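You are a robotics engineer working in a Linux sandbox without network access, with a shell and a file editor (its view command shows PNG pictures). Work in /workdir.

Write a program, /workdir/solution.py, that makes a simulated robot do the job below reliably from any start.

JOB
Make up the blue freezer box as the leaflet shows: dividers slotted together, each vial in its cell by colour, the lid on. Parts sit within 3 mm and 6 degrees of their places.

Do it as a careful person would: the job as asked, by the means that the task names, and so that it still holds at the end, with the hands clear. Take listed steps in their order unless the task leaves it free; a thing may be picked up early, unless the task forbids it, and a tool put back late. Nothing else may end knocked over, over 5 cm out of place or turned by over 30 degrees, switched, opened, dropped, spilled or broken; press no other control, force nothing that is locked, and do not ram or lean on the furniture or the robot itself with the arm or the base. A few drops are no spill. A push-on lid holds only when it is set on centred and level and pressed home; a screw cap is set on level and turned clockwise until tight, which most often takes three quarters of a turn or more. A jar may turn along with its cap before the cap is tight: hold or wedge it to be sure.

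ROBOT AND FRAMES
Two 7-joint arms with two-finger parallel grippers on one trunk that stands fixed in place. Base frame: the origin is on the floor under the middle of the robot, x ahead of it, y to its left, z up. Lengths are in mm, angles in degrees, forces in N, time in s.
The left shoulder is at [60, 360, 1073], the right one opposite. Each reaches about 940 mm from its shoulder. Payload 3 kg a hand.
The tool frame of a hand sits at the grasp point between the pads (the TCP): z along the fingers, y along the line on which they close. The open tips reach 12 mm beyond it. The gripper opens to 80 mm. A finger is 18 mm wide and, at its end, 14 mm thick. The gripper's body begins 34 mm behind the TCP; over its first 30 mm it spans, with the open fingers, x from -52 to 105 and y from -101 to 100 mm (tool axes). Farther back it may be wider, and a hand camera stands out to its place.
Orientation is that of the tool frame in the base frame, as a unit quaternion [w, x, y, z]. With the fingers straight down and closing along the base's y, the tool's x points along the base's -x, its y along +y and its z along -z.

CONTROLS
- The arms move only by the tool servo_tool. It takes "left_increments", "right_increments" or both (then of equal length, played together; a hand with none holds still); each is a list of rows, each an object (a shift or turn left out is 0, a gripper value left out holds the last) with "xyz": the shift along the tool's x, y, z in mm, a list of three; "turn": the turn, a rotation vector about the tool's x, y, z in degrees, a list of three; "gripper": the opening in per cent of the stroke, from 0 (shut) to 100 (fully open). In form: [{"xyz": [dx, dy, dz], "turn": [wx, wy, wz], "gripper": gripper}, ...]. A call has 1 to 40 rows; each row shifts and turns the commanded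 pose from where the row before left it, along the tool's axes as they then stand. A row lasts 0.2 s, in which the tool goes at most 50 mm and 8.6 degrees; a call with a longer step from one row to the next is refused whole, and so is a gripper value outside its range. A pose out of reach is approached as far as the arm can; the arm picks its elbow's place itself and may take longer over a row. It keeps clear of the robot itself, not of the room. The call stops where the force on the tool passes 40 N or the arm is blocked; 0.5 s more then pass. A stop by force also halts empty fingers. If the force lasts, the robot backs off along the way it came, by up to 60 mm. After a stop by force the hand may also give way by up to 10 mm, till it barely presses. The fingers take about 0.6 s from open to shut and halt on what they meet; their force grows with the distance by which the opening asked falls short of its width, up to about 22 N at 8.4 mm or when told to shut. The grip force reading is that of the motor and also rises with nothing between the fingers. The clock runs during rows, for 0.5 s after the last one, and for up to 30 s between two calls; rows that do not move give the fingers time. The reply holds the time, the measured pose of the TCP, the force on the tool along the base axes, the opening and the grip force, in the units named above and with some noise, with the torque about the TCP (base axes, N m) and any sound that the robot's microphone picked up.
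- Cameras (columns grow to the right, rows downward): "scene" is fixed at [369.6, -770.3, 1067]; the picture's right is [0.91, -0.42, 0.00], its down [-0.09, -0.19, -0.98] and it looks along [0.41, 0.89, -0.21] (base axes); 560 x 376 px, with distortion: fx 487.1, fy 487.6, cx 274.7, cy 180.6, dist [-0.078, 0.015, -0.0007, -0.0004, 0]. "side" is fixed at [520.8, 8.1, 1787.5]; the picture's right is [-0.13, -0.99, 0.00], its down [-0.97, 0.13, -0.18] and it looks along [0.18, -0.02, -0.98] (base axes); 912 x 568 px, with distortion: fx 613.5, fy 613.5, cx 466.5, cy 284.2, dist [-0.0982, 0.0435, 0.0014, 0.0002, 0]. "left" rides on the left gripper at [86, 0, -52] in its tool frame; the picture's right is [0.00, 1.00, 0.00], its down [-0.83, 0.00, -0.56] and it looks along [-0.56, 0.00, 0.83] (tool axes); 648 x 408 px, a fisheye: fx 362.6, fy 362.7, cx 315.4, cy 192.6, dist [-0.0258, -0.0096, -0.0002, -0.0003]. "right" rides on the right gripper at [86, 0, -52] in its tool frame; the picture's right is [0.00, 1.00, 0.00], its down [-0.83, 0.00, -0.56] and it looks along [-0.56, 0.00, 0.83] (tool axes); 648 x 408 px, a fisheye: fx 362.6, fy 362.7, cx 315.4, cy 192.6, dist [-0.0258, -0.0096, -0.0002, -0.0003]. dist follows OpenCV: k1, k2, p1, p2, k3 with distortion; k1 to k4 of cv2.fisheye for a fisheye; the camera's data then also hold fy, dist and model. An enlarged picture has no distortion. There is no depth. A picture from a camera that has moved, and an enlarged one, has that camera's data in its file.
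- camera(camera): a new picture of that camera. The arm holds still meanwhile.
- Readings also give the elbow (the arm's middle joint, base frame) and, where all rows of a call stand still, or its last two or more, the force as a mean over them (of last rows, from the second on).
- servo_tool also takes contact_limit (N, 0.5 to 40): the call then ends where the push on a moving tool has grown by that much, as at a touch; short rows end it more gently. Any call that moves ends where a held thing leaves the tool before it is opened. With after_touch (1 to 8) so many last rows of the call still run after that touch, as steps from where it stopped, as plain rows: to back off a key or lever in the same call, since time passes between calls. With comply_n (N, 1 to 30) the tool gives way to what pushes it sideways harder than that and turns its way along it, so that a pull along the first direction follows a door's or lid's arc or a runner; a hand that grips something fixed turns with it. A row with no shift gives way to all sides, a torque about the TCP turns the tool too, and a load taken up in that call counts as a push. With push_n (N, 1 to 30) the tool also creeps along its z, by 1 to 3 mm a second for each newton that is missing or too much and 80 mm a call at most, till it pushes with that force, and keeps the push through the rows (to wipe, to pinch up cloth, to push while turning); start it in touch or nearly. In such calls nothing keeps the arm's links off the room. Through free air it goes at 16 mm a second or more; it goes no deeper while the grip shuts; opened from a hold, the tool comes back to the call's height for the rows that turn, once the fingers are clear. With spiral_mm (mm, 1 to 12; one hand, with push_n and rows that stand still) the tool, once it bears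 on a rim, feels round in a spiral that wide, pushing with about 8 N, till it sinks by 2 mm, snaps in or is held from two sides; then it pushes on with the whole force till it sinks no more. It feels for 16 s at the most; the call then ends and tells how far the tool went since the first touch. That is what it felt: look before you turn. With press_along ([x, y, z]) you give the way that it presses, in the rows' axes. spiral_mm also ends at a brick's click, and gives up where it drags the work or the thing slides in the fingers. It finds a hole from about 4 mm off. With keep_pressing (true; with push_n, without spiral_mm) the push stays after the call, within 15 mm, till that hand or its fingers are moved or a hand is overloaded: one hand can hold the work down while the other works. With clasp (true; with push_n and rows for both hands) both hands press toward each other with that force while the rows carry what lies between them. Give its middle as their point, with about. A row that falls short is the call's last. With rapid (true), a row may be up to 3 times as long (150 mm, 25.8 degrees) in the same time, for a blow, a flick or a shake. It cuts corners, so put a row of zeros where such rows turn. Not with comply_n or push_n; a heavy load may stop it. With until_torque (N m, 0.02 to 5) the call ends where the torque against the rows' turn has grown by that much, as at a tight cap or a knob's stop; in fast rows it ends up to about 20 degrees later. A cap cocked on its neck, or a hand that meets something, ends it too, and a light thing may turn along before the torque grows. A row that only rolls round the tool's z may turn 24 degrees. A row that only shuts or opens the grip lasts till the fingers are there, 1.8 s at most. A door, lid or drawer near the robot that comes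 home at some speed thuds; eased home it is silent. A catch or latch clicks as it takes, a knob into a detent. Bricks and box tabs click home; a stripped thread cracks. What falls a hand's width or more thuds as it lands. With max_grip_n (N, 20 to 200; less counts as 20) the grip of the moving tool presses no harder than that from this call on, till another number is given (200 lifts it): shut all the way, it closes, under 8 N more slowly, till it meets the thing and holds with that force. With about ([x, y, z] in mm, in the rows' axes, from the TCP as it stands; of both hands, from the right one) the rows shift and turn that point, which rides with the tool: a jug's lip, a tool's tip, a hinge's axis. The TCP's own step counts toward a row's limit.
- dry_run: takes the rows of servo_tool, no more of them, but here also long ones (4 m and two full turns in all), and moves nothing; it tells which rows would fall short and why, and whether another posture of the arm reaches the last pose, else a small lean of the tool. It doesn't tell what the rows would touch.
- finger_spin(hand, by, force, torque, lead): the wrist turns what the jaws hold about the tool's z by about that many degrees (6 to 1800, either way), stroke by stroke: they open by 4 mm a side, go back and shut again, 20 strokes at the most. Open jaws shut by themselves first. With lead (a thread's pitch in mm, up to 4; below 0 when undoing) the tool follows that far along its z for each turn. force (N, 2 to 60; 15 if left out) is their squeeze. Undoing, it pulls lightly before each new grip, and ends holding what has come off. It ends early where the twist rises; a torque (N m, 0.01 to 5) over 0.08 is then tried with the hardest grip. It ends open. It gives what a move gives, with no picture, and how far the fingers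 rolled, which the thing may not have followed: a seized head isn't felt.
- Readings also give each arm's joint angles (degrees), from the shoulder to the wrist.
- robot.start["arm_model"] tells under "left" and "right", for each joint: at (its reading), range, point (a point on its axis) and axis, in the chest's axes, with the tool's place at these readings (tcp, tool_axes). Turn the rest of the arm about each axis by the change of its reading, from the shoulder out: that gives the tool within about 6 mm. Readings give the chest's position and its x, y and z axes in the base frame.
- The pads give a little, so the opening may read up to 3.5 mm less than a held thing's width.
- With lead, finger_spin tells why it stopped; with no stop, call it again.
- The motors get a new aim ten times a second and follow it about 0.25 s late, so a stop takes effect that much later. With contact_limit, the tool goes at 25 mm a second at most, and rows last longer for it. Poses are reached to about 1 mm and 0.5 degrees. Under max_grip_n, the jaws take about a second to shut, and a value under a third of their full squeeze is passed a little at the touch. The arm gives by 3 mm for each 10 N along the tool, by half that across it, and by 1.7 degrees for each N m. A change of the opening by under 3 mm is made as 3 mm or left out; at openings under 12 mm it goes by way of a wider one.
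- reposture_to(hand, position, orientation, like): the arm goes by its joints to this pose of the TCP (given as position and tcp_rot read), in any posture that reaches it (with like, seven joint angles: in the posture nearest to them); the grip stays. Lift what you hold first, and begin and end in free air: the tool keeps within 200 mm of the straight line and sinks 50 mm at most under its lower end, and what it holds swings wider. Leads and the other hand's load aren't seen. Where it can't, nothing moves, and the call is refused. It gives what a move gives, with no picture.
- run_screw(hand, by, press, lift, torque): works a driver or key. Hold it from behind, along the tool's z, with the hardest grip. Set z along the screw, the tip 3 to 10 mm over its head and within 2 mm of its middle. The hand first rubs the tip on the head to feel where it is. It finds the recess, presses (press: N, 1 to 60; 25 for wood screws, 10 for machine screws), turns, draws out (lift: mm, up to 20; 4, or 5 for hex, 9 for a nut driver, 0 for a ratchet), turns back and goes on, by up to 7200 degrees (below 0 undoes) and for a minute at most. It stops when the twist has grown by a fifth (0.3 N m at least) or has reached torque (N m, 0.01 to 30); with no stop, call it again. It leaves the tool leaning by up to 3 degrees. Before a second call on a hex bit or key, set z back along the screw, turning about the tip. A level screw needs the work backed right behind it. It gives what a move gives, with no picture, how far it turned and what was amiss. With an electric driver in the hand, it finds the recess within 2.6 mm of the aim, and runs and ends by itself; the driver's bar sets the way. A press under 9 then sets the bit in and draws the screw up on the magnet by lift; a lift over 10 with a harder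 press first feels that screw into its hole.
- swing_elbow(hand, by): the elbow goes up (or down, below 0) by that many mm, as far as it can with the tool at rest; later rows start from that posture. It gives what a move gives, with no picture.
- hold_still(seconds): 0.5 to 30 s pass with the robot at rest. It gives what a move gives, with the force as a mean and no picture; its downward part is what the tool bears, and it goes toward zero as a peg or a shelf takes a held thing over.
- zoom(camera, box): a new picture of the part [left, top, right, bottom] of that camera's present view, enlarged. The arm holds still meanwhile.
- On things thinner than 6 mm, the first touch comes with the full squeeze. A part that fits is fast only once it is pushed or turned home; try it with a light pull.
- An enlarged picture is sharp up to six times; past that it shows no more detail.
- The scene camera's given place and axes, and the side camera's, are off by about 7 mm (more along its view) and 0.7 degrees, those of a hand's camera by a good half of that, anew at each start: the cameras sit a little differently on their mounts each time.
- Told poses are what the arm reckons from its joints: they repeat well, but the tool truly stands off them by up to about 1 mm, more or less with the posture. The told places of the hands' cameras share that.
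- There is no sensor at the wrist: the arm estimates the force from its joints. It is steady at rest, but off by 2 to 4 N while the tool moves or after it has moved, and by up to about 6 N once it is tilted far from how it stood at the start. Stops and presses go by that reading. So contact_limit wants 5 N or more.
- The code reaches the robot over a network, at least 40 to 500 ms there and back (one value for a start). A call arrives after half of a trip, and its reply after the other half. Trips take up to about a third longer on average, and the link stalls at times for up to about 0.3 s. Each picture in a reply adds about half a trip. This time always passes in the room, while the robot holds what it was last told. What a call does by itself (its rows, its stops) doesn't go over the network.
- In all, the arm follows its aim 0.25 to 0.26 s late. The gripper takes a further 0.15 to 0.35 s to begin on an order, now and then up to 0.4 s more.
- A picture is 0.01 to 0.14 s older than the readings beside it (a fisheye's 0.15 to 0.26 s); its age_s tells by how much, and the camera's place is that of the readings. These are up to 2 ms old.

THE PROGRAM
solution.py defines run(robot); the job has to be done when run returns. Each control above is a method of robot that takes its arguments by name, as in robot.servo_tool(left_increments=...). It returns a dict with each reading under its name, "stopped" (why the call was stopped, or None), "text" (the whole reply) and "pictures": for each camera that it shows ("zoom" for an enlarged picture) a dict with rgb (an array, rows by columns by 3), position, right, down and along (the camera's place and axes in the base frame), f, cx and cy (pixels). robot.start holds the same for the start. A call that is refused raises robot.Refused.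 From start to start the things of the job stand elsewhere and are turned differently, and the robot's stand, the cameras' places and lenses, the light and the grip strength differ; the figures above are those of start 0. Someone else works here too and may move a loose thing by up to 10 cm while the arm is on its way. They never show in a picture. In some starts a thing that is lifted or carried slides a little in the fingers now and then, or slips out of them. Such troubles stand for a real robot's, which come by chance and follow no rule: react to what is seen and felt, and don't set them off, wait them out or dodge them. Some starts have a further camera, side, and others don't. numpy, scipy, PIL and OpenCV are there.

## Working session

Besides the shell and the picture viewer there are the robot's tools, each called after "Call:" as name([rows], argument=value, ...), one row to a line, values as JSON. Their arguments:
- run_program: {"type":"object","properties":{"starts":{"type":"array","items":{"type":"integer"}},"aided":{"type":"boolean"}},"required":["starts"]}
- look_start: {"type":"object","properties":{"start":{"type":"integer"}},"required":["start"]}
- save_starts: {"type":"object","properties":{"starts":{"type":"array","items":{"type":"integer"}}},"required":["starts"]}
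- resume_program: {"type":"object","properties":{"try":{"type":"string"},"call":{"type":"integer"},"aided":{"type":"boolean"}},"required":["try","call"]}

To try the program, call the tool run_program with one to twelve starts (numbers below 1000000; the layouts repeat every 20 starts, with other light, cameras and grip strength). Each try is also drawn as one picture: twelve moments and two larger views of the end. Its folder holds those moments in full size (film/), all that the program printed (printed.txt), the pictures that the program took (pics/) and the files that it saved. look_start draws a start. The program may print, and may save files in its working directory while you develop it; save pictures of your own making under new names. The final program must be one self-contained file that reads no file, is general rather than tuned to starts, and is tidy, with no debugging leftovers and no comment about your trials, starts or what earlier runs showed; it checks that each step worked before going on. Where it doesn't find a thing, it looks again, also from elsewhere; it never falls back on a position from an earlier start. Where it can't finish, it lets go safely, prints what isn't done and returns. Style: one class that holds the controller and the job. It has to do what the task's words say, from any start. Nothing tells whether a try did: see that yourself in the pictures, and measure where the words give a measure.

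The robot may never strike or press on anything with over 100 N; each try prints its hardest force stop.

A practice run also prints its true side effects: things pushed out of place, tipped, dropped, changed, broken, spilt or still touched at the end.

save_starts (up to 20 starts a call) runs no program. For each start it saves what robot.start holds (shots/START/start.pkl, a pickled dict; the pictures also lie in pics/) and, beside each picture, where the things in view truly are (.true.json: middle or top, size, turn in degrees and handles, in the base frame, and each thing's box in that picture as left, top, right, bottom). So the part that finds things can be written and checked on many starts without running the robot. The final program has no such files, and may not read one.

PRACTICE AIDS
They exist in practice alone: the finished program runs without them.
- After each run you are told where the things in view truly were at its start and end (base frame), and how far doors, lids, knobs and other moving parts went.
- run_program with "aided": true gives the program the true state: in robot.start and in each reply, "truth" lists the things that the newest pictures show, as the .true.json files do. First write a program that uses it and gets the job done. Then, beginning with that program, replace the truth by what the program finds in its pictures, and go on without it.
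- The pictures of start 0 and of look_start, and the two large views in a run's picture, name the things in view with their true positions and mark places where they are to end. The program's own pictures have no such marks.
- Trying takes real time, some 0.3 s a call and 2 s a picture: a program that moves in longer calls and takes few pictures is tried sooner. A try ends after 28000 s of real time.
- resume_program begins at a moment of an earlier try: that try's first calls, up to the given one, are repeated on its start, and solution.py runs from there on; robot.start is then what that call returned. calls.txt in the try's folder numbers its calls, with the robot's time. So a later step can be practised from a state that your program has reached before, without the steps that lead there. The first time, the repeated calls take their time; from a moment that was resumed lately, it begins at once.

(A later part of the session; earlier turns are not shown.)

```bash
cd /workdir; cat src/b_job.py | sed -n 760,1050p; cat src/z_dev.py
```

```text
        if best:
            best.direct = True
        for part in parts:
            if best is None and part.kind not in DIVIDERS:
                best = self.plan_move(part, part.pose, self.stopovers(part, goal), 0)
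            elif best is None:
                picks = filter(None, (self.plan_pick(hand, part, part.pose, grasp) for grasp, hand
                                      in itertools.product(GRASPS[part.kind], HANDS)))
                best = next((plan for plan in sorted(picks, key=lambda plan: plan.cost)[:12]
                             if self.plan_meeting(plan.hand, part, plan.grasp.pose,
                                                  plan.grasp.width, goal)), None)
        return best

    # ------------------------------------------------------------ handling parts

    def grip(self, hand, part, pose, grasp, back):
        """Brings the open fingers round the part from that direction, and shuts them on it."""
        tool = part.pose @ pose @ grasp.askew
        self.move(hand, frame(20 * back) @ tool)
        self.servo(hand, frame(-3 * grasp.pinch * back) @ tool, step=2.5,
                   contact_limit=6 if grasp.pinch else 10)
        if (self.tool(hand) - tool)[:3, 3] @ back < 3:
            asked, give = (grasp.width - 5, 2.5) if grasp.pinch else (0, 4.5)
            self.set_fingers(hand, asked)
            if max(1, grasp.width - give) < self.opening(hand) < grasp.width + 2.5:
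                self.loads[hand] = SimpleNamespace(
                    part=part, grasp=inv(part.pose) @ self.tool(hand) if grasp.pinch else pose,
                    width=grasp.width, least=(asked + self.opening(hand)) / 2)
                return True
            self.set_fingers(hand, grasp.width + PLAY)
        self.move(hand, frame(50 * back) @ self.aims[hand], step=10)
        return False

    def pick(self, plan):
        """Looks at the part once more from just above it, grips it and lifts it."""
        hand, part, grasp = plan.hand, plan.part, plan.grasp
        part.pose = plan.start
        above = raised(plan.tool, max(45.0, self.bench + 120 - plan.tool[2, 3]))
        self.make_room(hand, [plan.tool, above])
        self.rise(hand)
        self.set_fingers(hand, grasp.width + PLAY)
        self.travel(hand, above)
        up, closing = np.abs(part.pose[2, :3]), plan.tool[:3, 1]
        back = (0, 0, 1) - closing[2] * closing
        back /= norm(back)
        if not self.shows([self.look_at_part(hand, part)], part, np.r_[3 - 2.5 * up, 1 + 2 * up]):
            self.forget(part)
            raise RuntimeError(f"the {name_of(part)} is not where it was")
        if not self.grip(hand, part, grasp.pose, grasp, back):
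            self.misses.append(plan.tool)
            self.forget(part)
            raise RuntimeError(f"the fingers did not get hold of the {name_of(part)}")
        self.move(hand, frame(30 * back) @ self.aims[hand], step=6)

    def release(self, hand):
        self.set_fingers(hand, self.loads.pop(hand).width + PLAY + 0.5)

    def measure_load(self, hand, views, slack):
        """Finds how the part hangs in the fingers: the pads leave it free only in their plane."""
        load = self.loads[hand]
        across = np.abs(load.grasp[:3, 1])
        sway = 0.05 if load.width == DIVIDER_THICKNESS else 1.5
        for free in (slack, 25):
            load.part.pose = self.tool(hand) @ inv(load.grasp)
            spread = np.r_[free - (free - 2.5) * across, sway + free * across]
            if load.part.kind == "vial":
                spread[5] = 0.01
            if fit(views, load.part, self.things, spread) > HANDLING[load.part.kind].shows:
                load.grasp = inv(load.part.pose) @ self.tool(hand)
                return
        raise RuntimeError(f"the {name_of(load.part)} does not show in the fingers")

    def hand_over(self, giver, meeting):
        """Passes the divider to the other hand, which takes it by another edge."""
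        taker, load = OTHER[giver], self.loads[giver]
        self.park(taker)
        self.set_fingers(taker, meeting.grasp.width + PLAY)
        self.travel(giver, meeting.tools[giver])
        self.swing(taker, meeting.tools[taker] @ frame((0, 0, -150)), make_way=False)
        for away, slack in ((90, 8), (55, 4)):
            self.move(taker, load.part.pose @ meeting.pose @ frame((0, 0, -away)))
            self.measure_load(giver, [self.look_at_part(hand, load.part) for hand in HANDS], slack)
        taken = self.grip(taker, load.part, meeting.pose, meeting.grasp, -self.aims[taker][:3, 2])
        if taken and giver in self.loads:
            self.release(giver)
        free = giver if taken else taker
        self.move(free, self.aims[free] @ frame((0, 0, -30)), step=8)
        self.move(free, self.aims[free] @ frame((0, 0, -70)))
        self.park(free, make_way=False)

    def set_down(self, hand, places=()):
        """Puts the held part down at one of these places, else on the bench as it hangs."""
        load = self.loads[hand]
        anywhere = [place for turn in (0, 45, 90, -45)
                    for place in self.free_places(load.part, spin(turn) @ load.part.pose)]
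        put = (self.best_pose(hand, load.part, places, load.grasp, load.width, 4.5)
               or self.best_pose(hand, load.part, anywhere, load.grasp, load.width, 30))
        if put is None:
            raise RuntimeError(f"there is no place to put the {name_of(load.part)} down")
        self.make_room(hand, [put.tool])
        self.travel(hand, raised(put.tool, 45))
        self.servo(hand, raised(put.tool, put.gap - 1), step=3, contact_limit=7)
        self.release(hand)
        load.part.pose = put.tool @ inv(load.grasp)
        self.move(hand, raised(self.aims[hand], 40), step=8)

    def watch_from(self, hand, tools):
        """Brings the free hand to where it sees the box, clear of the other one at these poses.

        It looks across the fingers of the first of them, and stays where it is if that will do.
        """
        side, worker = 1 if hand == "right" else -1, OTHER[hand]
        target, closing = moved(self.box.pose, (0, 0, 50)), tools[0][:3, 1]
        postures = [inverse(self.arms[worker], pose)
                    for tool in tools for pose in (tool, self.lifted(tool))]
        busy = [self.balls(worker, joints) for joints in postures if joints is not None]
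        options = [aiming(target, distance, side * heading, slant) for distance in (330, 390, 460)
                   for slant in (63, 52) for heading in (50, 35, 65, 20, 80, 5, -10, 95)]
        for tool in sorted(options, key=lambda tool: (norm(np.cross(tool[:3, 1], closing)) < 0.5,
                                                      self.miss(hand, tool) > 12)):
            joints = self.free_posture(hand, tool)
            if joints is not None and all(gap_between(self.balls(hand, joints), other) > self.berth
                                          for other in busy):
                if self.miss(hand, tool) > 12:
                    self.clear_fingers(hand)
                    self.travel(hand, tool)
                return True
        return False

    def jiggle(self, hand):
        """Bears lightly on a part that sticks, twists and shifts it, and tells whether it sinks."""
        start, centre = self.tool(hand), level(self.loads[hand].part.pose)
        for x, y, twist in JIGGLES:
            goal = centre @ frame((x, y, -2.5), (0, 0, twist)) @ inv(centre) @ start
            if self.follow(hand, [goal, goal]):
                break
            if (start - self.tool(hand))[2, 3] > 1.6:
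                return True
        return False

    def lower(self, hand, tool, gap, limit):
        """Lowers the tool to its pose, taking out what the arm strays to the side at each entry.

        It ends the gap above that pose, or at a touch, and tells whether the part is well in.
        """
        handling, bias = HANDLING[self.loads[hand].part.kind], np.zeros(3)
        heights = [entry + over for entry in handling.entries for over in (6, 3.5, 1)]

        def is_in():
            return (self.tool(hand) - tool)[2, 3] < max(gap + 2.5, handling.guided)

        for height in heights + [gap + 4, gap]:
            goal = frame(bias) @ raised(tool, height)
            if self.servo(hand, goal, step=2.5, contact_limit=limit):
                if (is_in() or not self.jiggle(hand)
                        or self.servo(hand, goal, step=2.5, contact_limit=limit)):
                    break
            bias[:2] += 0.6 * (tool - self.tool(hand))[:2, 3]
        return is_in()

    def line_up(self, hand, seat, height, slack):
        """Holds the part that high over its seat, as both cameras see it."""
        load = self.loads[hand]
        for _ in range(3):
            tool = raised(self.box.pose @ seat, height) @ load.grasp
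            if self.miss(hand, tool) > 10:
                if self.servo(hand, tool, step=5, contact_limit=12):
                    self.rise(hand)
                    self.doubt(middle_of(self.box))
                    raise RuntimeError(f"something is in the way of the {name_of(load.part)}")
            self.move(hand, tool)
            self.measure_load(hand, self.look_at_box(35 + height / 2), slack)
            off = inv(raised(self.box.pose @ seat, height)) @ load.part.pose
            if norm(off[:3, 3]) < 3 and norm(turn_of(off)) < 2.5:
                break

    def placing(self, hand, goal):
        load = self.loads[hand]
        return self.best_pose(hand, load.part, [goal], load.grasp, load.width,
                              HANDLING[load.part.kind].drop)

    def set_in(self, hand, put):
        """Lines the part up over its seat by sight, lowers it in, lets go and looks at it."""
        load = self.loads[hand]
        part, handling = load.part, HANDLING[load.part.kind]
        seat = inv(self.box.pose) @ put.tool @ inv(load.grasp)
        above = raised(put.tool, handling.hover)
        self.make_room(hand, [put.tool])
        self.travel(hand, above)
        if not self.watch_from(OTHER[hand], [put.tool]):
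            raise RuntimeError(f"the {OTHER[hand]} hand finds no place to watch from")
        if self.miss(hand, above) > 10:
            self.swing(hand, self.overhead(hand, above), make_way=False)
        self.line_up(hand, seat, handling.hover, 8)
        for limit, aside in ((10, 0), (13, 0.7), (13, -0.7), (16, 0)):
            self.line_up(hand, seat, handling.entries[0] + 9, 6)
            tool = self.box.pose @ seat @ frame((0, aside, 0)) @ load.grasp
            gap, room = self.gap_over(part, tool, load.width, handling.drop)
            if room < -1:
                raise RuntimeError(f"the {name_of(part)} has slid too far in the fingers")
            if self.lower(hand, tool, gap, limit):
                break
            self.lift(hand, tool[2, 3] + handling.entries[0] + 9, step=6)
        else:
            self.doubt(middle_of(self.box))
            raise RuntimeError(f"the {name_of(part)} sticks above its seat")
        if part.kind == "lid":
            self.command("servo_tool", **{f"{hand}_increments": [{}] * 12}, push_n=25,
                         press_along=(-self.tool(hand)[2, :3]).tolist())
            self.aims[hand] = self.tool(hand)
        self.release(hand)
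        part.pose = self.box.pose @ seat
        self.lift(hand, tool[2, 3] + handling.hover, step=12)
        if not self.shows(self.look_at_box(45), part, (2, 2, 8, 3, 4, 2)):
            self.forget(part)

    # ------------------------------------------------------------ the whole job

    def fetch(self, parts, goal):
        """Picks one of the parts, by preference one that has fallen on the box."""
        fallen = [part for part in parts if distances(middle_of(part)[None], self.box) < 35]
        for margin, choice in itertools.product((MARGIN, TIGHT_MARGIN), (fallen, parts)):
            self.margin = margin
            plan = self.plan_fetch(choice, goal)
            self.margin = MARGIN
            if plan:
                if plan.direct:
                    self.watch_from(OTHER[plan.hand], [plan.put.tool, plan.tool])
                return self.pick(plan)
        raise LookupError(f"no way to bring a {name_of(parts[0])} to its seat")

    def advance(self, seat):
        """Takes the next step toward filling the seat."""
        goal = self.box.pose @ seat.pose
        if self.doubts:
            return self.inspect(self.doubts.pop())
        for hand, load in self.loads.items():
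            put = self.placing(hand, goal)
            if put:
                return self.set_in(hand, put)
            meeting = (load.part.kind in DIVIDERS
                       and self.plan_meeting(hand, load.part, load.grasp, load.width, goal))
            if meeting:
                return self.hand_over(hand, meeting)
            return self.set_down(hand, self.stopovers(load.part, goal))
        if not self.loose(seat):
            return self.search(seat)
        return self.fetch(self.loose(seat), goal)

    def attempt(self, step, *arguments):
        """Takes a step, and tells whether it went without trouble."""
        try:
            step(*arguments)
        except (RuntimeError, self.robot.Refused) as trouble:
            print(f"Trying again: {trouble}.")
            return False
        return True

    def assemble(self):
        if not any(self.attempt(self.survey) for _ in range(3)):
            raise LookupError("the bench could not be surveyed")
        steps = collections.Counter()
        while seats := self.open_seats():
            steps[id(seats[0])] += 1
            if steps[id(seats[0])] > STEPS_PER_SEAT:
                raise LookupError(f"the {name_of(seats[0])} would not go in")
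            self.attempt(self.advance, seats[0])

    def withdraw(self, hand):
        """Puts down what the hand still holds, and takes it clear of the work."""
        if hand in self.loads:
            self.set_down(hand)
        self.park(hand)

    def run(self):
        try:
            self.assemble()
        except LookupError as trouble:
            print(f"Giving up: {trouble}.")
        for hand in sorted(HANDS, key=lambda side: side not in self.loads):
            if not any(self.attempt(self.withdraw, hand) for _ in range(3)):
                print(f"The {hand} hand could not be taken clear.")
        left = [name_of(seat) for seat in self.open_seats()]
        print(f"Not in place: {', '.join(left)}." if left else "The freezer box is made up.")


def run(robot):
    FreezerBoxJob(robot).run()


# ================================================================ development harness
import pickle as _pickle, time as _time, traceback as _tb, sys as _sys
np.set_printoptions(precision=2, suppress=True, linewidth=200)
_fit = fit
_LOG = SimpleNamespace(dump=None, truth=[], calls=0, hook=None, t0=_time.time())


def fit(views, item, things, spread):
    before = item.pose
    q = _fit(views, item, things, spread)
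    d = inv(before) @ item.pose
    caller = _sys._getframe(1)
    while caller.f_code.co_name in ("shows", "best_fit", "<listcomp>", "<genexpr>"):
        caller = caller.f_back
    print(f"   [{_LOG.calls}] fit {caller.f_code.co_name} {item.colour or ''} {item.kind} n={len(views)} q={q:.2f}",
          "at", item.pose[:3, 3], f"yaw {yaw_of(item.pose):.1f} lean {lean_of(item.pose):.1f}",
          "d", moved(d, item.shape.middle) - item.shape.middle, turn_of(d))
    if _LOG.hook:
        _LOG.hook(views, item, things, q, caller.f_code.co_name)
    return q


class _Recorder:
    def __init__(self, robot):
        self._robot, self.start, self.Refused = robot, robot.start, robot.Refused
        self._file = None if type(robot).__name__ == "Replay" else open("record.pkl", "wb")
        self._save("start", {}, robot.start)

    def _save(self, name, arguments, reply):
        if self._file:
            slim = dict(reply)
            slim["pictures"] = {k: {**p, "rgb": cv2.imencode(".png", p["rgb"], [16, 1])[1] if name == "start" else None}
                                for k, p in reply.get("pictures", {}).items()}
            _pickle.dump((name, arguments, slim), self._file)
            self._file.flush()

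    def __getattr__(self, name):
        def call(**arguments):
            try:
                reply = getattr(self._robot, name)(**arguments)
            except self.Refused as error:
                print(f"   [{_LOG.calls}] REFUSED {name}: {error}")
                self._save("refused", arguments, {"text": str(error)})
                raise
            _LOG.calls += 1
            if name in ("camera", "zoom") and reply.get("truth"):
                _LOG.truth = (_LOG.truth + [reply["truth"]])[-4:]
            self._save(name, arguments, reply)
            if name not in ("camera", "zoom", "hold_still"):
                hand = arguments.get("hand") or ("left" if "left_increments" in arguments else "right")
                extra = {k: v for k, v in arguments.items() if k in ("contact_limit", "push_n", "max_grip_n")}
                sound = [reply["heard"]] if reply.get("heard") else []
                print(f"   [{_LOG.calls}] t={reply.get('time')} {name[:5]} {hand}", reply[hand + "_position"], "w", reply[hand + "_grip_width"],
                      "F", reply[hand + "_wrist_force"], extra or "", reply["stopped"] or "", *sound)
            return reply
        return call


def run(robot):
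    import contextlib
    job = FreezerBoxJob(_Recorder(robot))
    _LOG.job = job
    stock = job.take_stock

    def take_stock(views, place):
        if len(job.of_kind("lid", "vial")) and (_LOG.dump or type(robot).__name__ != "Replay"):
            slim = [SimpleNamespace(**{**vars(v), "tones": None, "rgb": cv2.imencode(".png", v.rgb)[1]}) for v in views]
            truth = list({(t["name"], tuple(t["centre"])): t for ts in _LOG.truth for t in ts}.values())
            _pickle.dump(dict(views=slim, truth=truth, bench=job.bench, where=place, things=[(t.kind, t.pose, t.colour) for t in job.things]),
                         open(f"{_LOG.dump or '.'}/stock{_LOG.calls}.pkl", "wb"))
        stock(views, place)
        seen = {(t["name"], tuple(t["centre"])): t for ts in _LOG.truth for t in ts}
        for (name, centre), t in seen.items():
            kind = next((k for k in PARTS if k in name and "board" not in name), None)
            if kind:
                height = {"vial": 31, "lid": 33}.get(kind, 20)
                off = min([norm(moved(p.pose, (0, 0, height)) - centre) for p in job.of_kind(kind)] + [999])
                if off > 3.5 and norm(np.array(centre)[:2] - place[:2]) < 200:
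                    print(f"   [{_LOG.calls}] UNKNOWN {name} at {centre} tilt {t.get('tilt')} off {off:.0f}")

    job.take_stock = take_stock
    live = type(robot).__name__ != "Replay"
    with (open("log.txt", "w", buffering=1) if live else contextlib.nullcontext(_sys.stdout)) as out:
        with contextlib.redirect_stdout(out):
            try:
                _main(job)
            except Exception:
                _tb.print_exc(file=_sys.stdout)
            if live:
                _pickle.dump(dict(things=[(t.kind, t.pose, t.colour) for t in job.things], bench=job.bench), open("end.pkl", "wb"))
            print("real", round(_time.time() - _LOG.t0), "cpu", round(_time.process_time()), "sim", job.readings.get("time"))
    if live:
        lines = [l.strip() for l in open("log.txt") if not l.startswith("   [") and not l.startswith(" ")]
        print("\n".join(lines)[-400:])


def _main(job):
    job.run()
```

```bash
cd /workdir; sed -n 1,440p src/a_core.py
```

```text
"""Make up the blue freezer box: long dividers, short dividers, vials, lid.

Every part has a small edge model that is fitted to the pictures of the hand
cameras. Over the box, the carrying hand and the free hand both look at the
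part and the box, so each part is aimed by where it truly hangs in the fingers.
Lengths are in mm, angles in degrees; a pose is a 4 x 4 matrix in the base frame.
"""
import collections
import functools
import itertools
import math
from types import SimpleNamespace

import cv2
import numpy as np
from numpy.linalg import inv, norm
from scipy.optimize import least_squares
from scipy.spatial.transform import Rotation

HANDS = ("left", "right")
OTHER = {"left": "right", "right": "left"}


# ---------------------------------------------------------------- frames

def frame(position=(0, 0, 0), turn=(0, 0, 0)):
    pose = np.eye(4)
    pose[:3, :3] = cv2.Rodrigues(np.radians(np.asarray(turn, float)))[0]
    pose[:3, 3] = position
    return pose


def spin(angle):
    return frame(turn=(0, 0, angle))


def raised(pose, height):
    return frame((0, 0, height)) @ pose


def moved(pose, points):
    return np.asarray(points, float) @ pose[:3, :3].T + pose[:3, 3]


def turn_of(pose):
    return Rotation.from_matrix(pose[:3, :3]).as_rotvec(degrees=True)


def share_of(step, share):
    return frame(step[:3, 3] * share, turn_of(step) * share)


def is_near(one, other):
    step = inv(one) @ other
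    return norm(step[:3, 3]) < 8 and norm(turn_of(step)) < 10


def yaw_of(pose):
    return math.degrees(math.atan2(pose[1, 0], pose[0, 0]))


def lean_of(pose):
    return math.degrees(math.acos(np.clip(pose[2, 2], -1, 1)))


def level(pose):
    return frame(pose[:3, 3], (0, 0, yaw_of(pose)))


def along(axis, position):
    """A pose whose z is the axis and whose y is level."""
    lean = math.degrees(math.atan2(math.hypot(axis[0], axis[1]), axis[2]))
    heading = math.degrees(math.atan2(axis[1], axis[0]))
    return frame(position, (0, 0, heading)) @ frame(turn=(0, lean, 0))


# ---------------------------------------------------------------- the kit
# A thing's x is its length, its z is up and its origin lies in its underside
# (the box's on its inner floor).

PITCH = 22.5
BOX_INSIDE = (56.05, 33.55)
BOX_RIBS = (52.5, 30.0)
BOX_FLOOR = 22.0
BOX_SHOULDER = 16.0
BOX_RIM = 30.0
BOARD_TOP = 10.0
DIVIDER_HEIGHT = 40.0
DIVIDER_THICKNESS = 2.5
VIAL_HEIGHT = 62.0
VIAL_RADIUS = 8.0
CAP_HEIGHT = 14.0
CAP_RADIUS = 8.65
LID_HEIGHT = 52.0
HANDLE_TOP = 66.0

# The leaflet's view from above, as cells to the right of and beyond the middle one.
PATTERN = {(0, 0): "green", (-1, 1): "red", (1, 1): "purple", (-2, 0): "yellow",
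           (2, 0): "yellow", (-1, -1): "purple", (1, -1): "red"}
HOLDERS = (("long divider", 0, 32), ("long divider", 0, 70),
           ("short divider", 45, -50), ("short divider", -45, -50),
           ("short divider", 45, -10), ("short divider", -45, -10))
HUES = {"red": (-30, 15), "yellow": (34, 72), "green": (118, 185),
        "purple": (241, 305), "blue": (202, 237)}


def pieces(lines, longest=9.0):
    """Cuts lines into short pieces, as an array n x 2 x 3."""
    out = []
    for start, end in np.asarray(lines, float):
        marks = np.linspace(start, end, 1 + math.ceil(norm(end - start) / longest))
        out += zip(marks[:-1], marks[1:])
    return np.array(out).reshape(-1, 2, 3)


def outline(half_x, half_y, z, x=0, y=0, corner=3):
    a, b = half_x - corner, half_y - corner
    return ([[(x - a, y + s * half_y, z), (x + a, y + s * half_y, z)] for s in (-1, 1)]
            + [[(x + s * half_x, y - b, z), (x + s * half_x, y + b, z)] for s in (-1, 1)])


def uprights(half_x, half_y, low, high):
    return [[(x, y, low), (x, y, high)] for x in (-half_x, half_x) for y in (-half_y, half_y)]


def cuboid(half_x, half_y, low, high, x=0, y=0):
    return [(x - half_x, y - half_y, low), (x + half_x, y + half_y, high)]


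def walls(half_x, half_y, high, inner=BOX_INSIDE):
    """Four solids from the inner half sizes out to these."""
    x, y = inner
    return ([cuboid(half_x, (half_y - y) / 2, 0, high, 0, s * (half_y + y) / 2) for s in (-1, 1)]
            + [cuboid((half_x - x) / 2, half_y, 0, high, s * (half_x + x) / 2) for s in (-1, 1)])


def shape(lines, solids, middle, rough=(), clear=(), longest=9.0):
    """Rough lines serve the search only; clear solids hide nothing."""
    every = np.array(list(solids) + list(clear), float)
    return SimpleNamespace(
        edges=pieces(lines, longest), rough=pieces(rough), middle=np.array([0, 0, middle], float),
        opaque=np.array(solids, float), solids=every,
        corners=np.array(list(itertools.product(*zip(every[:, 0].min(0), every[:, 1].max(0))))))


def divider_shape(half, slots, slots_up):
    def z(height):
        return height if slots_up else DIVIDER_HEIGHT - height

    thick = DIVIDER_THICKNESS / 2
    ends = [-half] + [s + side for s in slots for side in (-1.65, 1.65)] + [half]
    flat = [((-half + 2, z(0)), (half - 2, z(0)))]
    solids = [cuboid(half, thick, *sorted((z(0), z(19.5))))]
    for left, right in zip(ends[::2], ends[1::2]):
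        flat.append(((left + 2, z(40)), (right - 2, z(40))))
        flat += [((x, z(2 if abs(x) == half else 21)), (x, z(36.5))) for x in (left, right)]
        solids.append(cuboid((right - left) / 2, thick, *sorted((z(19.5), z(40))),
                             (left + right) / 2))
    lines = [[(x, y, height) for x, height in line] for line in flat for y in (-thick, thick)]
    return shape(lines, solids, 30)


def kit_shapes():
    holders = [(60 if kind == "long divider" else 37.5, x, y) for kind, x, y in HOLDERS]
    return {
        "box": shape(
            outline(58.25, 35.75, BOX_RIM) + outline(*BOX_INSIDE, BOX_RIM)
            + outline(55.25, 32.75, BOX_RIM - 0.8) + outline(61.5, 39, BOX_SHOULDER - 0.2),
            walls(58.25, 35.75, BOX_RIM) + walls(61.5, 39, BOX_SHOULDER - 0.2)
            + walls(75.75, 55.6, 6) + [cuboid(75.75, 55.6, -BOX_FLOOR, -1)],
            BOX_RIM, rough=outline(75.75, 55.6, 6) + outline(62, 39.5, 6),
            clear=walls(*BOX_INSIDE, BOX_RIM, BOX_RIBS)),
        "long divider": divider_shape(54.7, PITCH * np.arange(-1.5, 2), True),
        "short divider": divider_shape(32.2, PITCH * np.arange(-0.5, 1), False),
        "vial": shape([], [cuboid(7.5, 7.5, 0, VIAL_HEIGHT)], VIAL_HEIGHT - CAP_HEIGHT / 2),
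        "lid": shape(
            outline(61.5, 39, LID_HEIGHT) + outline(61.5, 39, 0) + uprights(61.5, 39, 3, 49)
            + 2 * (outline(21.6, 5.6, HANDLE_TOP - 0.4, corner=1.5)
                   + outline(21.6, 5.6, LID_HEIGHT + 0.4, corner=1.5)
                   + uprights(21.6, 5.6, LID_HEIGHT + 2, HANDLE_TOP - 2)),
            [cuboid(21.6, 5.6, LID_HEIGHT, HANDLE_TOP - 0.4)], 59,
            clear=[cuboid(61.5, 39, 0, LID_HEIGHT)]),
        "divider board": shape(
            outline(95, 90, BOARD_TOP)
            + [line for half, x, y in holders for line in outline(half, 6, 22, x, y)],
            [cuboid(95, 90, 0, BOARD_TOP)]
            + [cuboid(half, 2.2, 0, 22, x, y + s) for half, x, y in holders for s in (-3.8, 3.8)],
            BOARD_TOP, longest=15),
        "vial board": shape(
            outline(85, 100, BOARD_TOP) + outline(76, 33, 30, 0, -47),
            [cuboid(85, 100, 0, BOARD_TOP), cuboid(76, 33, 0, 30, 0, -47)], BOARD_TOP, longest=15),
        "leaflet": shape(outline(210, 148.5, 0), [cuboid(210, 148.5, -10, 0)], 0, longest=25),
    }


SHAPES = kit_shapes()
DIVIDERS = ("long divider", "short divider")
PARTS = DIVIDERS + ("vial", "lid")


def thing(kind, pose, colour=None):
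    """Its share is how much of its edges showed when it was last fitted to pictures."""
    return SimpleNamespace(kind=kind, pose=pose, colour=colour, shape=SHAPES[kind], share=0.0)


def without(items, *apart):
    return [item for item in items if all(item is not other for other in apart)]


def name_of(item):
    return f"{item.colour} vial" if item.kind == "vial" else item.kind


def twins_of(kind):
    """The turns after which a part looks the same."""
    return [spin(angle) for angle in range(0, 360, 15 if kind == "vial" else 180)]


def middle_of(item):
    return moved(item.pose, item.shape.middle)


def vial_edges(eye):
    """The outline of a vial as it shows from a point in its own frame."""
    heading, away = math.atan2(eye[1], eye[0]), math.hypot(eye[0], eye[1])
    neck = VIAL_HEIGHT - CAP_HEIGHT

    def point(radius, angle, z):
        return radius * math.cos(heading + angle), radius * math.sin(heading + angle), z

    lines = []
    for radius, low, high in ((VIAL_RADIUS, 1.5, neck), (CAP_RADIUS, neck, VIAL_HEIGHT)):
        side = math.acos(min(1.0, radius / away))
        top = high - 1
        if high == neck and eye[2] > neck:
            top -= 3.5 * (eye[2] - neck) / away
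        if top > low + 3:
            lines += [[point(radius, s * side, low + 1), point(radius, s * side, top)]
                      for s in (-1, 1)]
    for radius, z, whole in ((VIAL_RADIUS, 0, eye[2] < 0), (CAP_RADIUS, neck, False),
                             (CAP_RADIUS, VIAL_HEIGHT, eye[2] > VIAL_HEIGHT)):
        if z == 0 and away < 0.25 * eye[2]:
            continue
        angles = np.radians(np.arange(-180, 181, 30) if whole else np.arange(-75, 76, 30))
        lines += [[point(1.02 * radius, a, z), point(1.02 * radius, b, z)]
                  for a, b in zip(angles[:-1], angles[1:])]
    return pieces(lines, 7.0)


# ---------------------------------------------------------------- the hand
# In the tool frame.

STROKE = 80.0
PLAY = 10.0
FINGERS_DOWN = frame(turn=(0, 180, 0))
PAD_CORNERS = [(-9, 0, 9), (-6, 0, 12), (6, 0, 12), (9, 0, 9)]
CAMERA = frame((86, 0, -52), (0, -34.2, 0)) @ spin(90)


def finger_solids(opening):
    parts = ((9, 0, 14, -5.5, 9), (6, 0, 14, 9, 12), (9.5, 8, 18, -9, -5.5),
             (10, 10, 21.5, -15, -9), (11, 10, 25.5, -36, -15))
    return [cuboid(x, (outer - inner) / 2, low, high, 0, s * (opening + inner + outer) / 2)
            for x, inner, outer, low, high in parts for s in (-1, 1)]


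PALM_SOLIDS = [cuboid(17, 101, -40, -34), cuboid(23, 101, -128, -40), cuboid(44, 44, -210, -105),
               cuboid(12, 17, -84, -46, -42), cuboid(5, 16, -85, -49, 93),
               cuboid(12, 16, -78, -58, 93), cuboid(19, 16, -73, -65, 92),
               cuboid(25, 6, -100, -72, 50)]
HAND_BALLS = np.array([(0, y, z, 36) for y in (-75, -25, 25, 75) for z in (-60, -103)]
                      + [(0, y, -12, 24) for y in (-42, -14, 14, 42)]
                      + [(85, 0, -68, 30), (-35, 0, -65, 30), (45, 0, -88, 22), (0, 0, -150, 50)])
WRIST = (0, 0, -207)
LINK_RADIUS = 62.0
FOREARM_BULGE = (40, 55, 60)


def surface_points(solids, spacing):
    points = []
    for low, high in np.asarray(solids, float):
        axes = [np.linspace(a, b, 1 + math.ceil((b - a) / spacing)) for a, b in zip(low, high)]
        grid = np.stack(np.meshgrid(*axes), -1).reshape(-1, 3)
        points.append(grid[((grid == low) | (grid == high)).any(1)])
    return np.vstack(points)


PALM_POINTS = surface_points(PALM_SOLIDS, 11.0)
SHUT_FINGER_POINTS = surface_points(finger_solids(0.01), 4.0)


@functools.cache
def hand_points(*openings):
    return np.vstack([PALM_POINTS] + [SHUT_FINGER_POINTS + np.sign(SHUT_FINGER_POINTS)
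                                      * (0, opening / 2, 0) for opening in openings])


def hand_solids(opening):
    return np.array(finger_solids(opening) + PALM_SOLIDS)


def beyond(over):
    return (norm(np.maximum(over, 0), axis=-1) + np.minimum(over.max(-1), 0)).min(1)


def outside(points, solids):
    return beyond(np.maximum(solids[:, 0] - points[:, None], points[:, None] - solids[:, 1]))


def distances(points, item):
    """How far each point lies outside of the thing; below zero inside."""
    local = moved(inv(item.pose), points)
    if item.kind != "vial":
        return outside(local, item.shape.solids)
    return beyond(np.stack([np.hypot(local[:, 0], local[:, 1]) - CAP_RADIUS,
                            np.abs(local[:, 2] - VIAL_HEIGHT / 2) - VIAL_HEIGHT / 2], -1)[:, None])


def clearance(points, things, bench, radii=0.0, enough=15.0):
    """The least distance from balls at the points to the things and the bench, up to enough."""
    radii = np.broadcast_to(radii, len(points))
    least, reach = min(enough, (points[:, 2] - radii).min() - bench), enough + radii.max()
    for item in things:
        corners = moved(item.pose, item.shape.corners)
        near = ((points > corners.min(0) - reach) & (points < corners.max(0) + reach)).all(1)
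        if near.any():
            least = min(least, (distances(points[near], item) - radii[near]).min())
    return least


def grasp_at(place, depth, tilt, width, cost, pinch=False, askew=0):
    """A hold whose pads, tilted in their plane, reach that deep below the place's x-y plane.

    For more reach the pads may come askew: they turn the part to themselves as they shut.
    """
    tool = frame(turn=(0, tilt, 0)) @ FINGERS_DOWN
    tips = -moved(tool, PAD_CORNERS)[:, 2].min()
    return SimpleNamespace(pose=place @ raised(tool, tips - depth), width=width, pinch=pinch,
                           askew=frame(turn=(askew, 0, 0)), cost=cost + abs(tilt) / 60 + abs(askew))


def divider_grasps(kind):
    """By its faces from any edge, or, to take it up when it lies flat, pinched by two edges."""
    half = SHAPES[kind].solids[0, 1, 0]
    tabs = PITCH * np.arange(-(half // PITCH), half // PITCH + 1)
    tops = [(frame((x, 0, DIVIDER_HEIGHT)), abs(x) / 15) for x in tabs]
    rims = tops + [(frame((x, 0, 0), (0, 180, 0)), 5 + abs(x) / 15) for x in tabs]
    rims += [(frame((s * half, 0, DIVIDER_HEIGHT / 2), (0, s * 90, 0)), 5) for s in (-1, 1)]
    spans = [(x, DIVIDER_HEIGHT / 2, 0, DIVIDER_HEIGHT) for x in tabs]
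    spans += [(0, z, 90, 2 * half) for z in (10, 20, 30) if 2 * half + PLAY < STROKE]
    return ([grasp_at(rim, 12, tilt, DIVIDER_THICKNESS, cost)
             for rim, cost in rims for tilt in range(-60, 61, 15)]
            + [grasp_at(rim, 12, tilt, DIVIDER_THICKNESS, cost, askew=askew)
               for rim, cost in tops for tilt in range(-30, 31, 15) for askew in (-8, -4, 4, 8)]
            + [grasp_at(frame((x, 0, z), (90, 0, 0)) @ spin(turn + flip), DIVIDER_THICKNESS / 2,
                        tilt, width, 7 + abs(tilt) / 8, pinch=True)
               for x, z, turn, width in spans for flip in (0, 180)
               for tilt in (-24, -12, 0, 12, 24)])


def vial_grasps():
    """Round the cap from above; or, clear of what it lies on, from one side or by its ends."""
    cap = frame(SHAPES["vial"].middle)
    return ([grasp_at(cap, 7.5, tilt, 2 * CAP_RADIUS, 0) for tilt in range(-45, 46, 15)]
            + [grasp_at(frame((0, 0, z), (0, s * 90, 0)), 5.2, -s * tilt, 2 * radius, cost)
               for z, radius, cost in ((cap[2, 3], CAP_RADIUS, 1), (35, VIAL_RADIUS, 2),
                                       (18, VIAL_RADIUS, 3))
               for s in (-1, 1) for tilt in (-15, 0, 15, 30, 37.5, 45, 52.5, 60)]
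            + [grasp_at(frame((0, 0, VIAL_HEIGHT / 2), (0, 90, 0)) @ spin(turn), 5.2, tilt,
                        VIAL_HEIGHT, 6) for turn in (-90, 90) for tilt in (-30, -15, 0, 15, 30)])


def lid_grasps():
    return [grasp_at(frame((0, 0, HANDLE_TOP), (0, 0, turn)), 12.5, tilt, width, cost)
            for turn, width, cost in ((0, 12, 0), (90, 44, 1)) for tilt in range(-60, 61, 15)]


def usable(kind, grasps):
    return sorted((grasp for grasp in grasps
                   if distances(moved(grasp.pose, PALM_POINTS), thing(kind, np.eye(4))).min() > 4),
                  key=lambda grasp: grasp.cost)


GRASPS = {kind: usable(kind, grasps) for kind, grasps in zip(
    PARTS, [*map(divider_grasps, DIVIDERS), vial_grasps(), lid_grasps()])}


# ---------------------------------------------------------------- pictures

def make_view(picture):
    told = np.eye(4)
    u, _, vt = np.linalg.svd(np.array([picture["right"], picture["down"], picture["along"]]).T)
    told[:3, :3], told[:3, 3] = u @ vt, picture["position"]
    rgb = np.ascontiguousarray(picture["rgb"][..., :3])
    return SimpleNamespace(
        rgb=rgb, told=told, pose=told, hands=[],
        tones=cv2.GaussianBlur(np.sqrt(rgb.astype(np.float32) + 8), (0, 0), 0.7),
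        focal=np.array([picture["f"], picture.get("fy", picture["f"])]),
        centre=np.array([picture["cx"], picture["cy"]]), size=np.array(rgb.shape[1::-1]),
        fisheye=picture["dist"] if picture.get("model") == "fisheye" else None)


def remounted(view, mount):
    """The pose of a hand's view, corrected for how its camera truly sits."""
    return view.camera @ mount @ inv(view.camera) @ view.told


def fisheye_gain(view, angle):
    return 1 + sum(k * angle ** (2 * n + 2) for n, k in enumerate(view.fisheye))


def project(view, points):
    local = (np.asarray(points, float) - view.pose[:3, 3]) @ view.pose[:3, :3]
    if view.fisheye is None:
        scale = 1 / np.maximum(local[..., 2], 1.0)
    else:
        off = np.hypot(local[..., 0], local[..., 1]) + 1e-9
        angle = np.minimum(np.arctan2(off, local[..., 2]), 1.5)
        scale = angle * fisheye_gain(view, angle) / off
    return view.centre + view.focal * local[..., :2] * scale[..., None]


def rays(view, pixels):
    flat = (np.asarray(pixels, float) - view.centre) / view.focal
    off = norm(flat, axis=-1, keepdims=True) + 1e-9
    angle = np.arctan(off)
    if view.fisheye is not None:
        for _ in range(8):
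            angle = off / fisheye_gain(view, angle)
    return np.concatenate([flat / off * np.sin(angle), np.cos(angle)], -1) @ view.pose[:3, :3].T


def on_plane(view, pixels, height):
    way = rays(view, pixels)
    return view.pose[:3, 3] + way * (height - view.pose[2, 3]) / np.minimum(way[..., 2:], -0.05)


def inside(view, pixels, margin=2):
    return ((pixels >= margin) & (pixels < view.size - margin)).all(-1)
```

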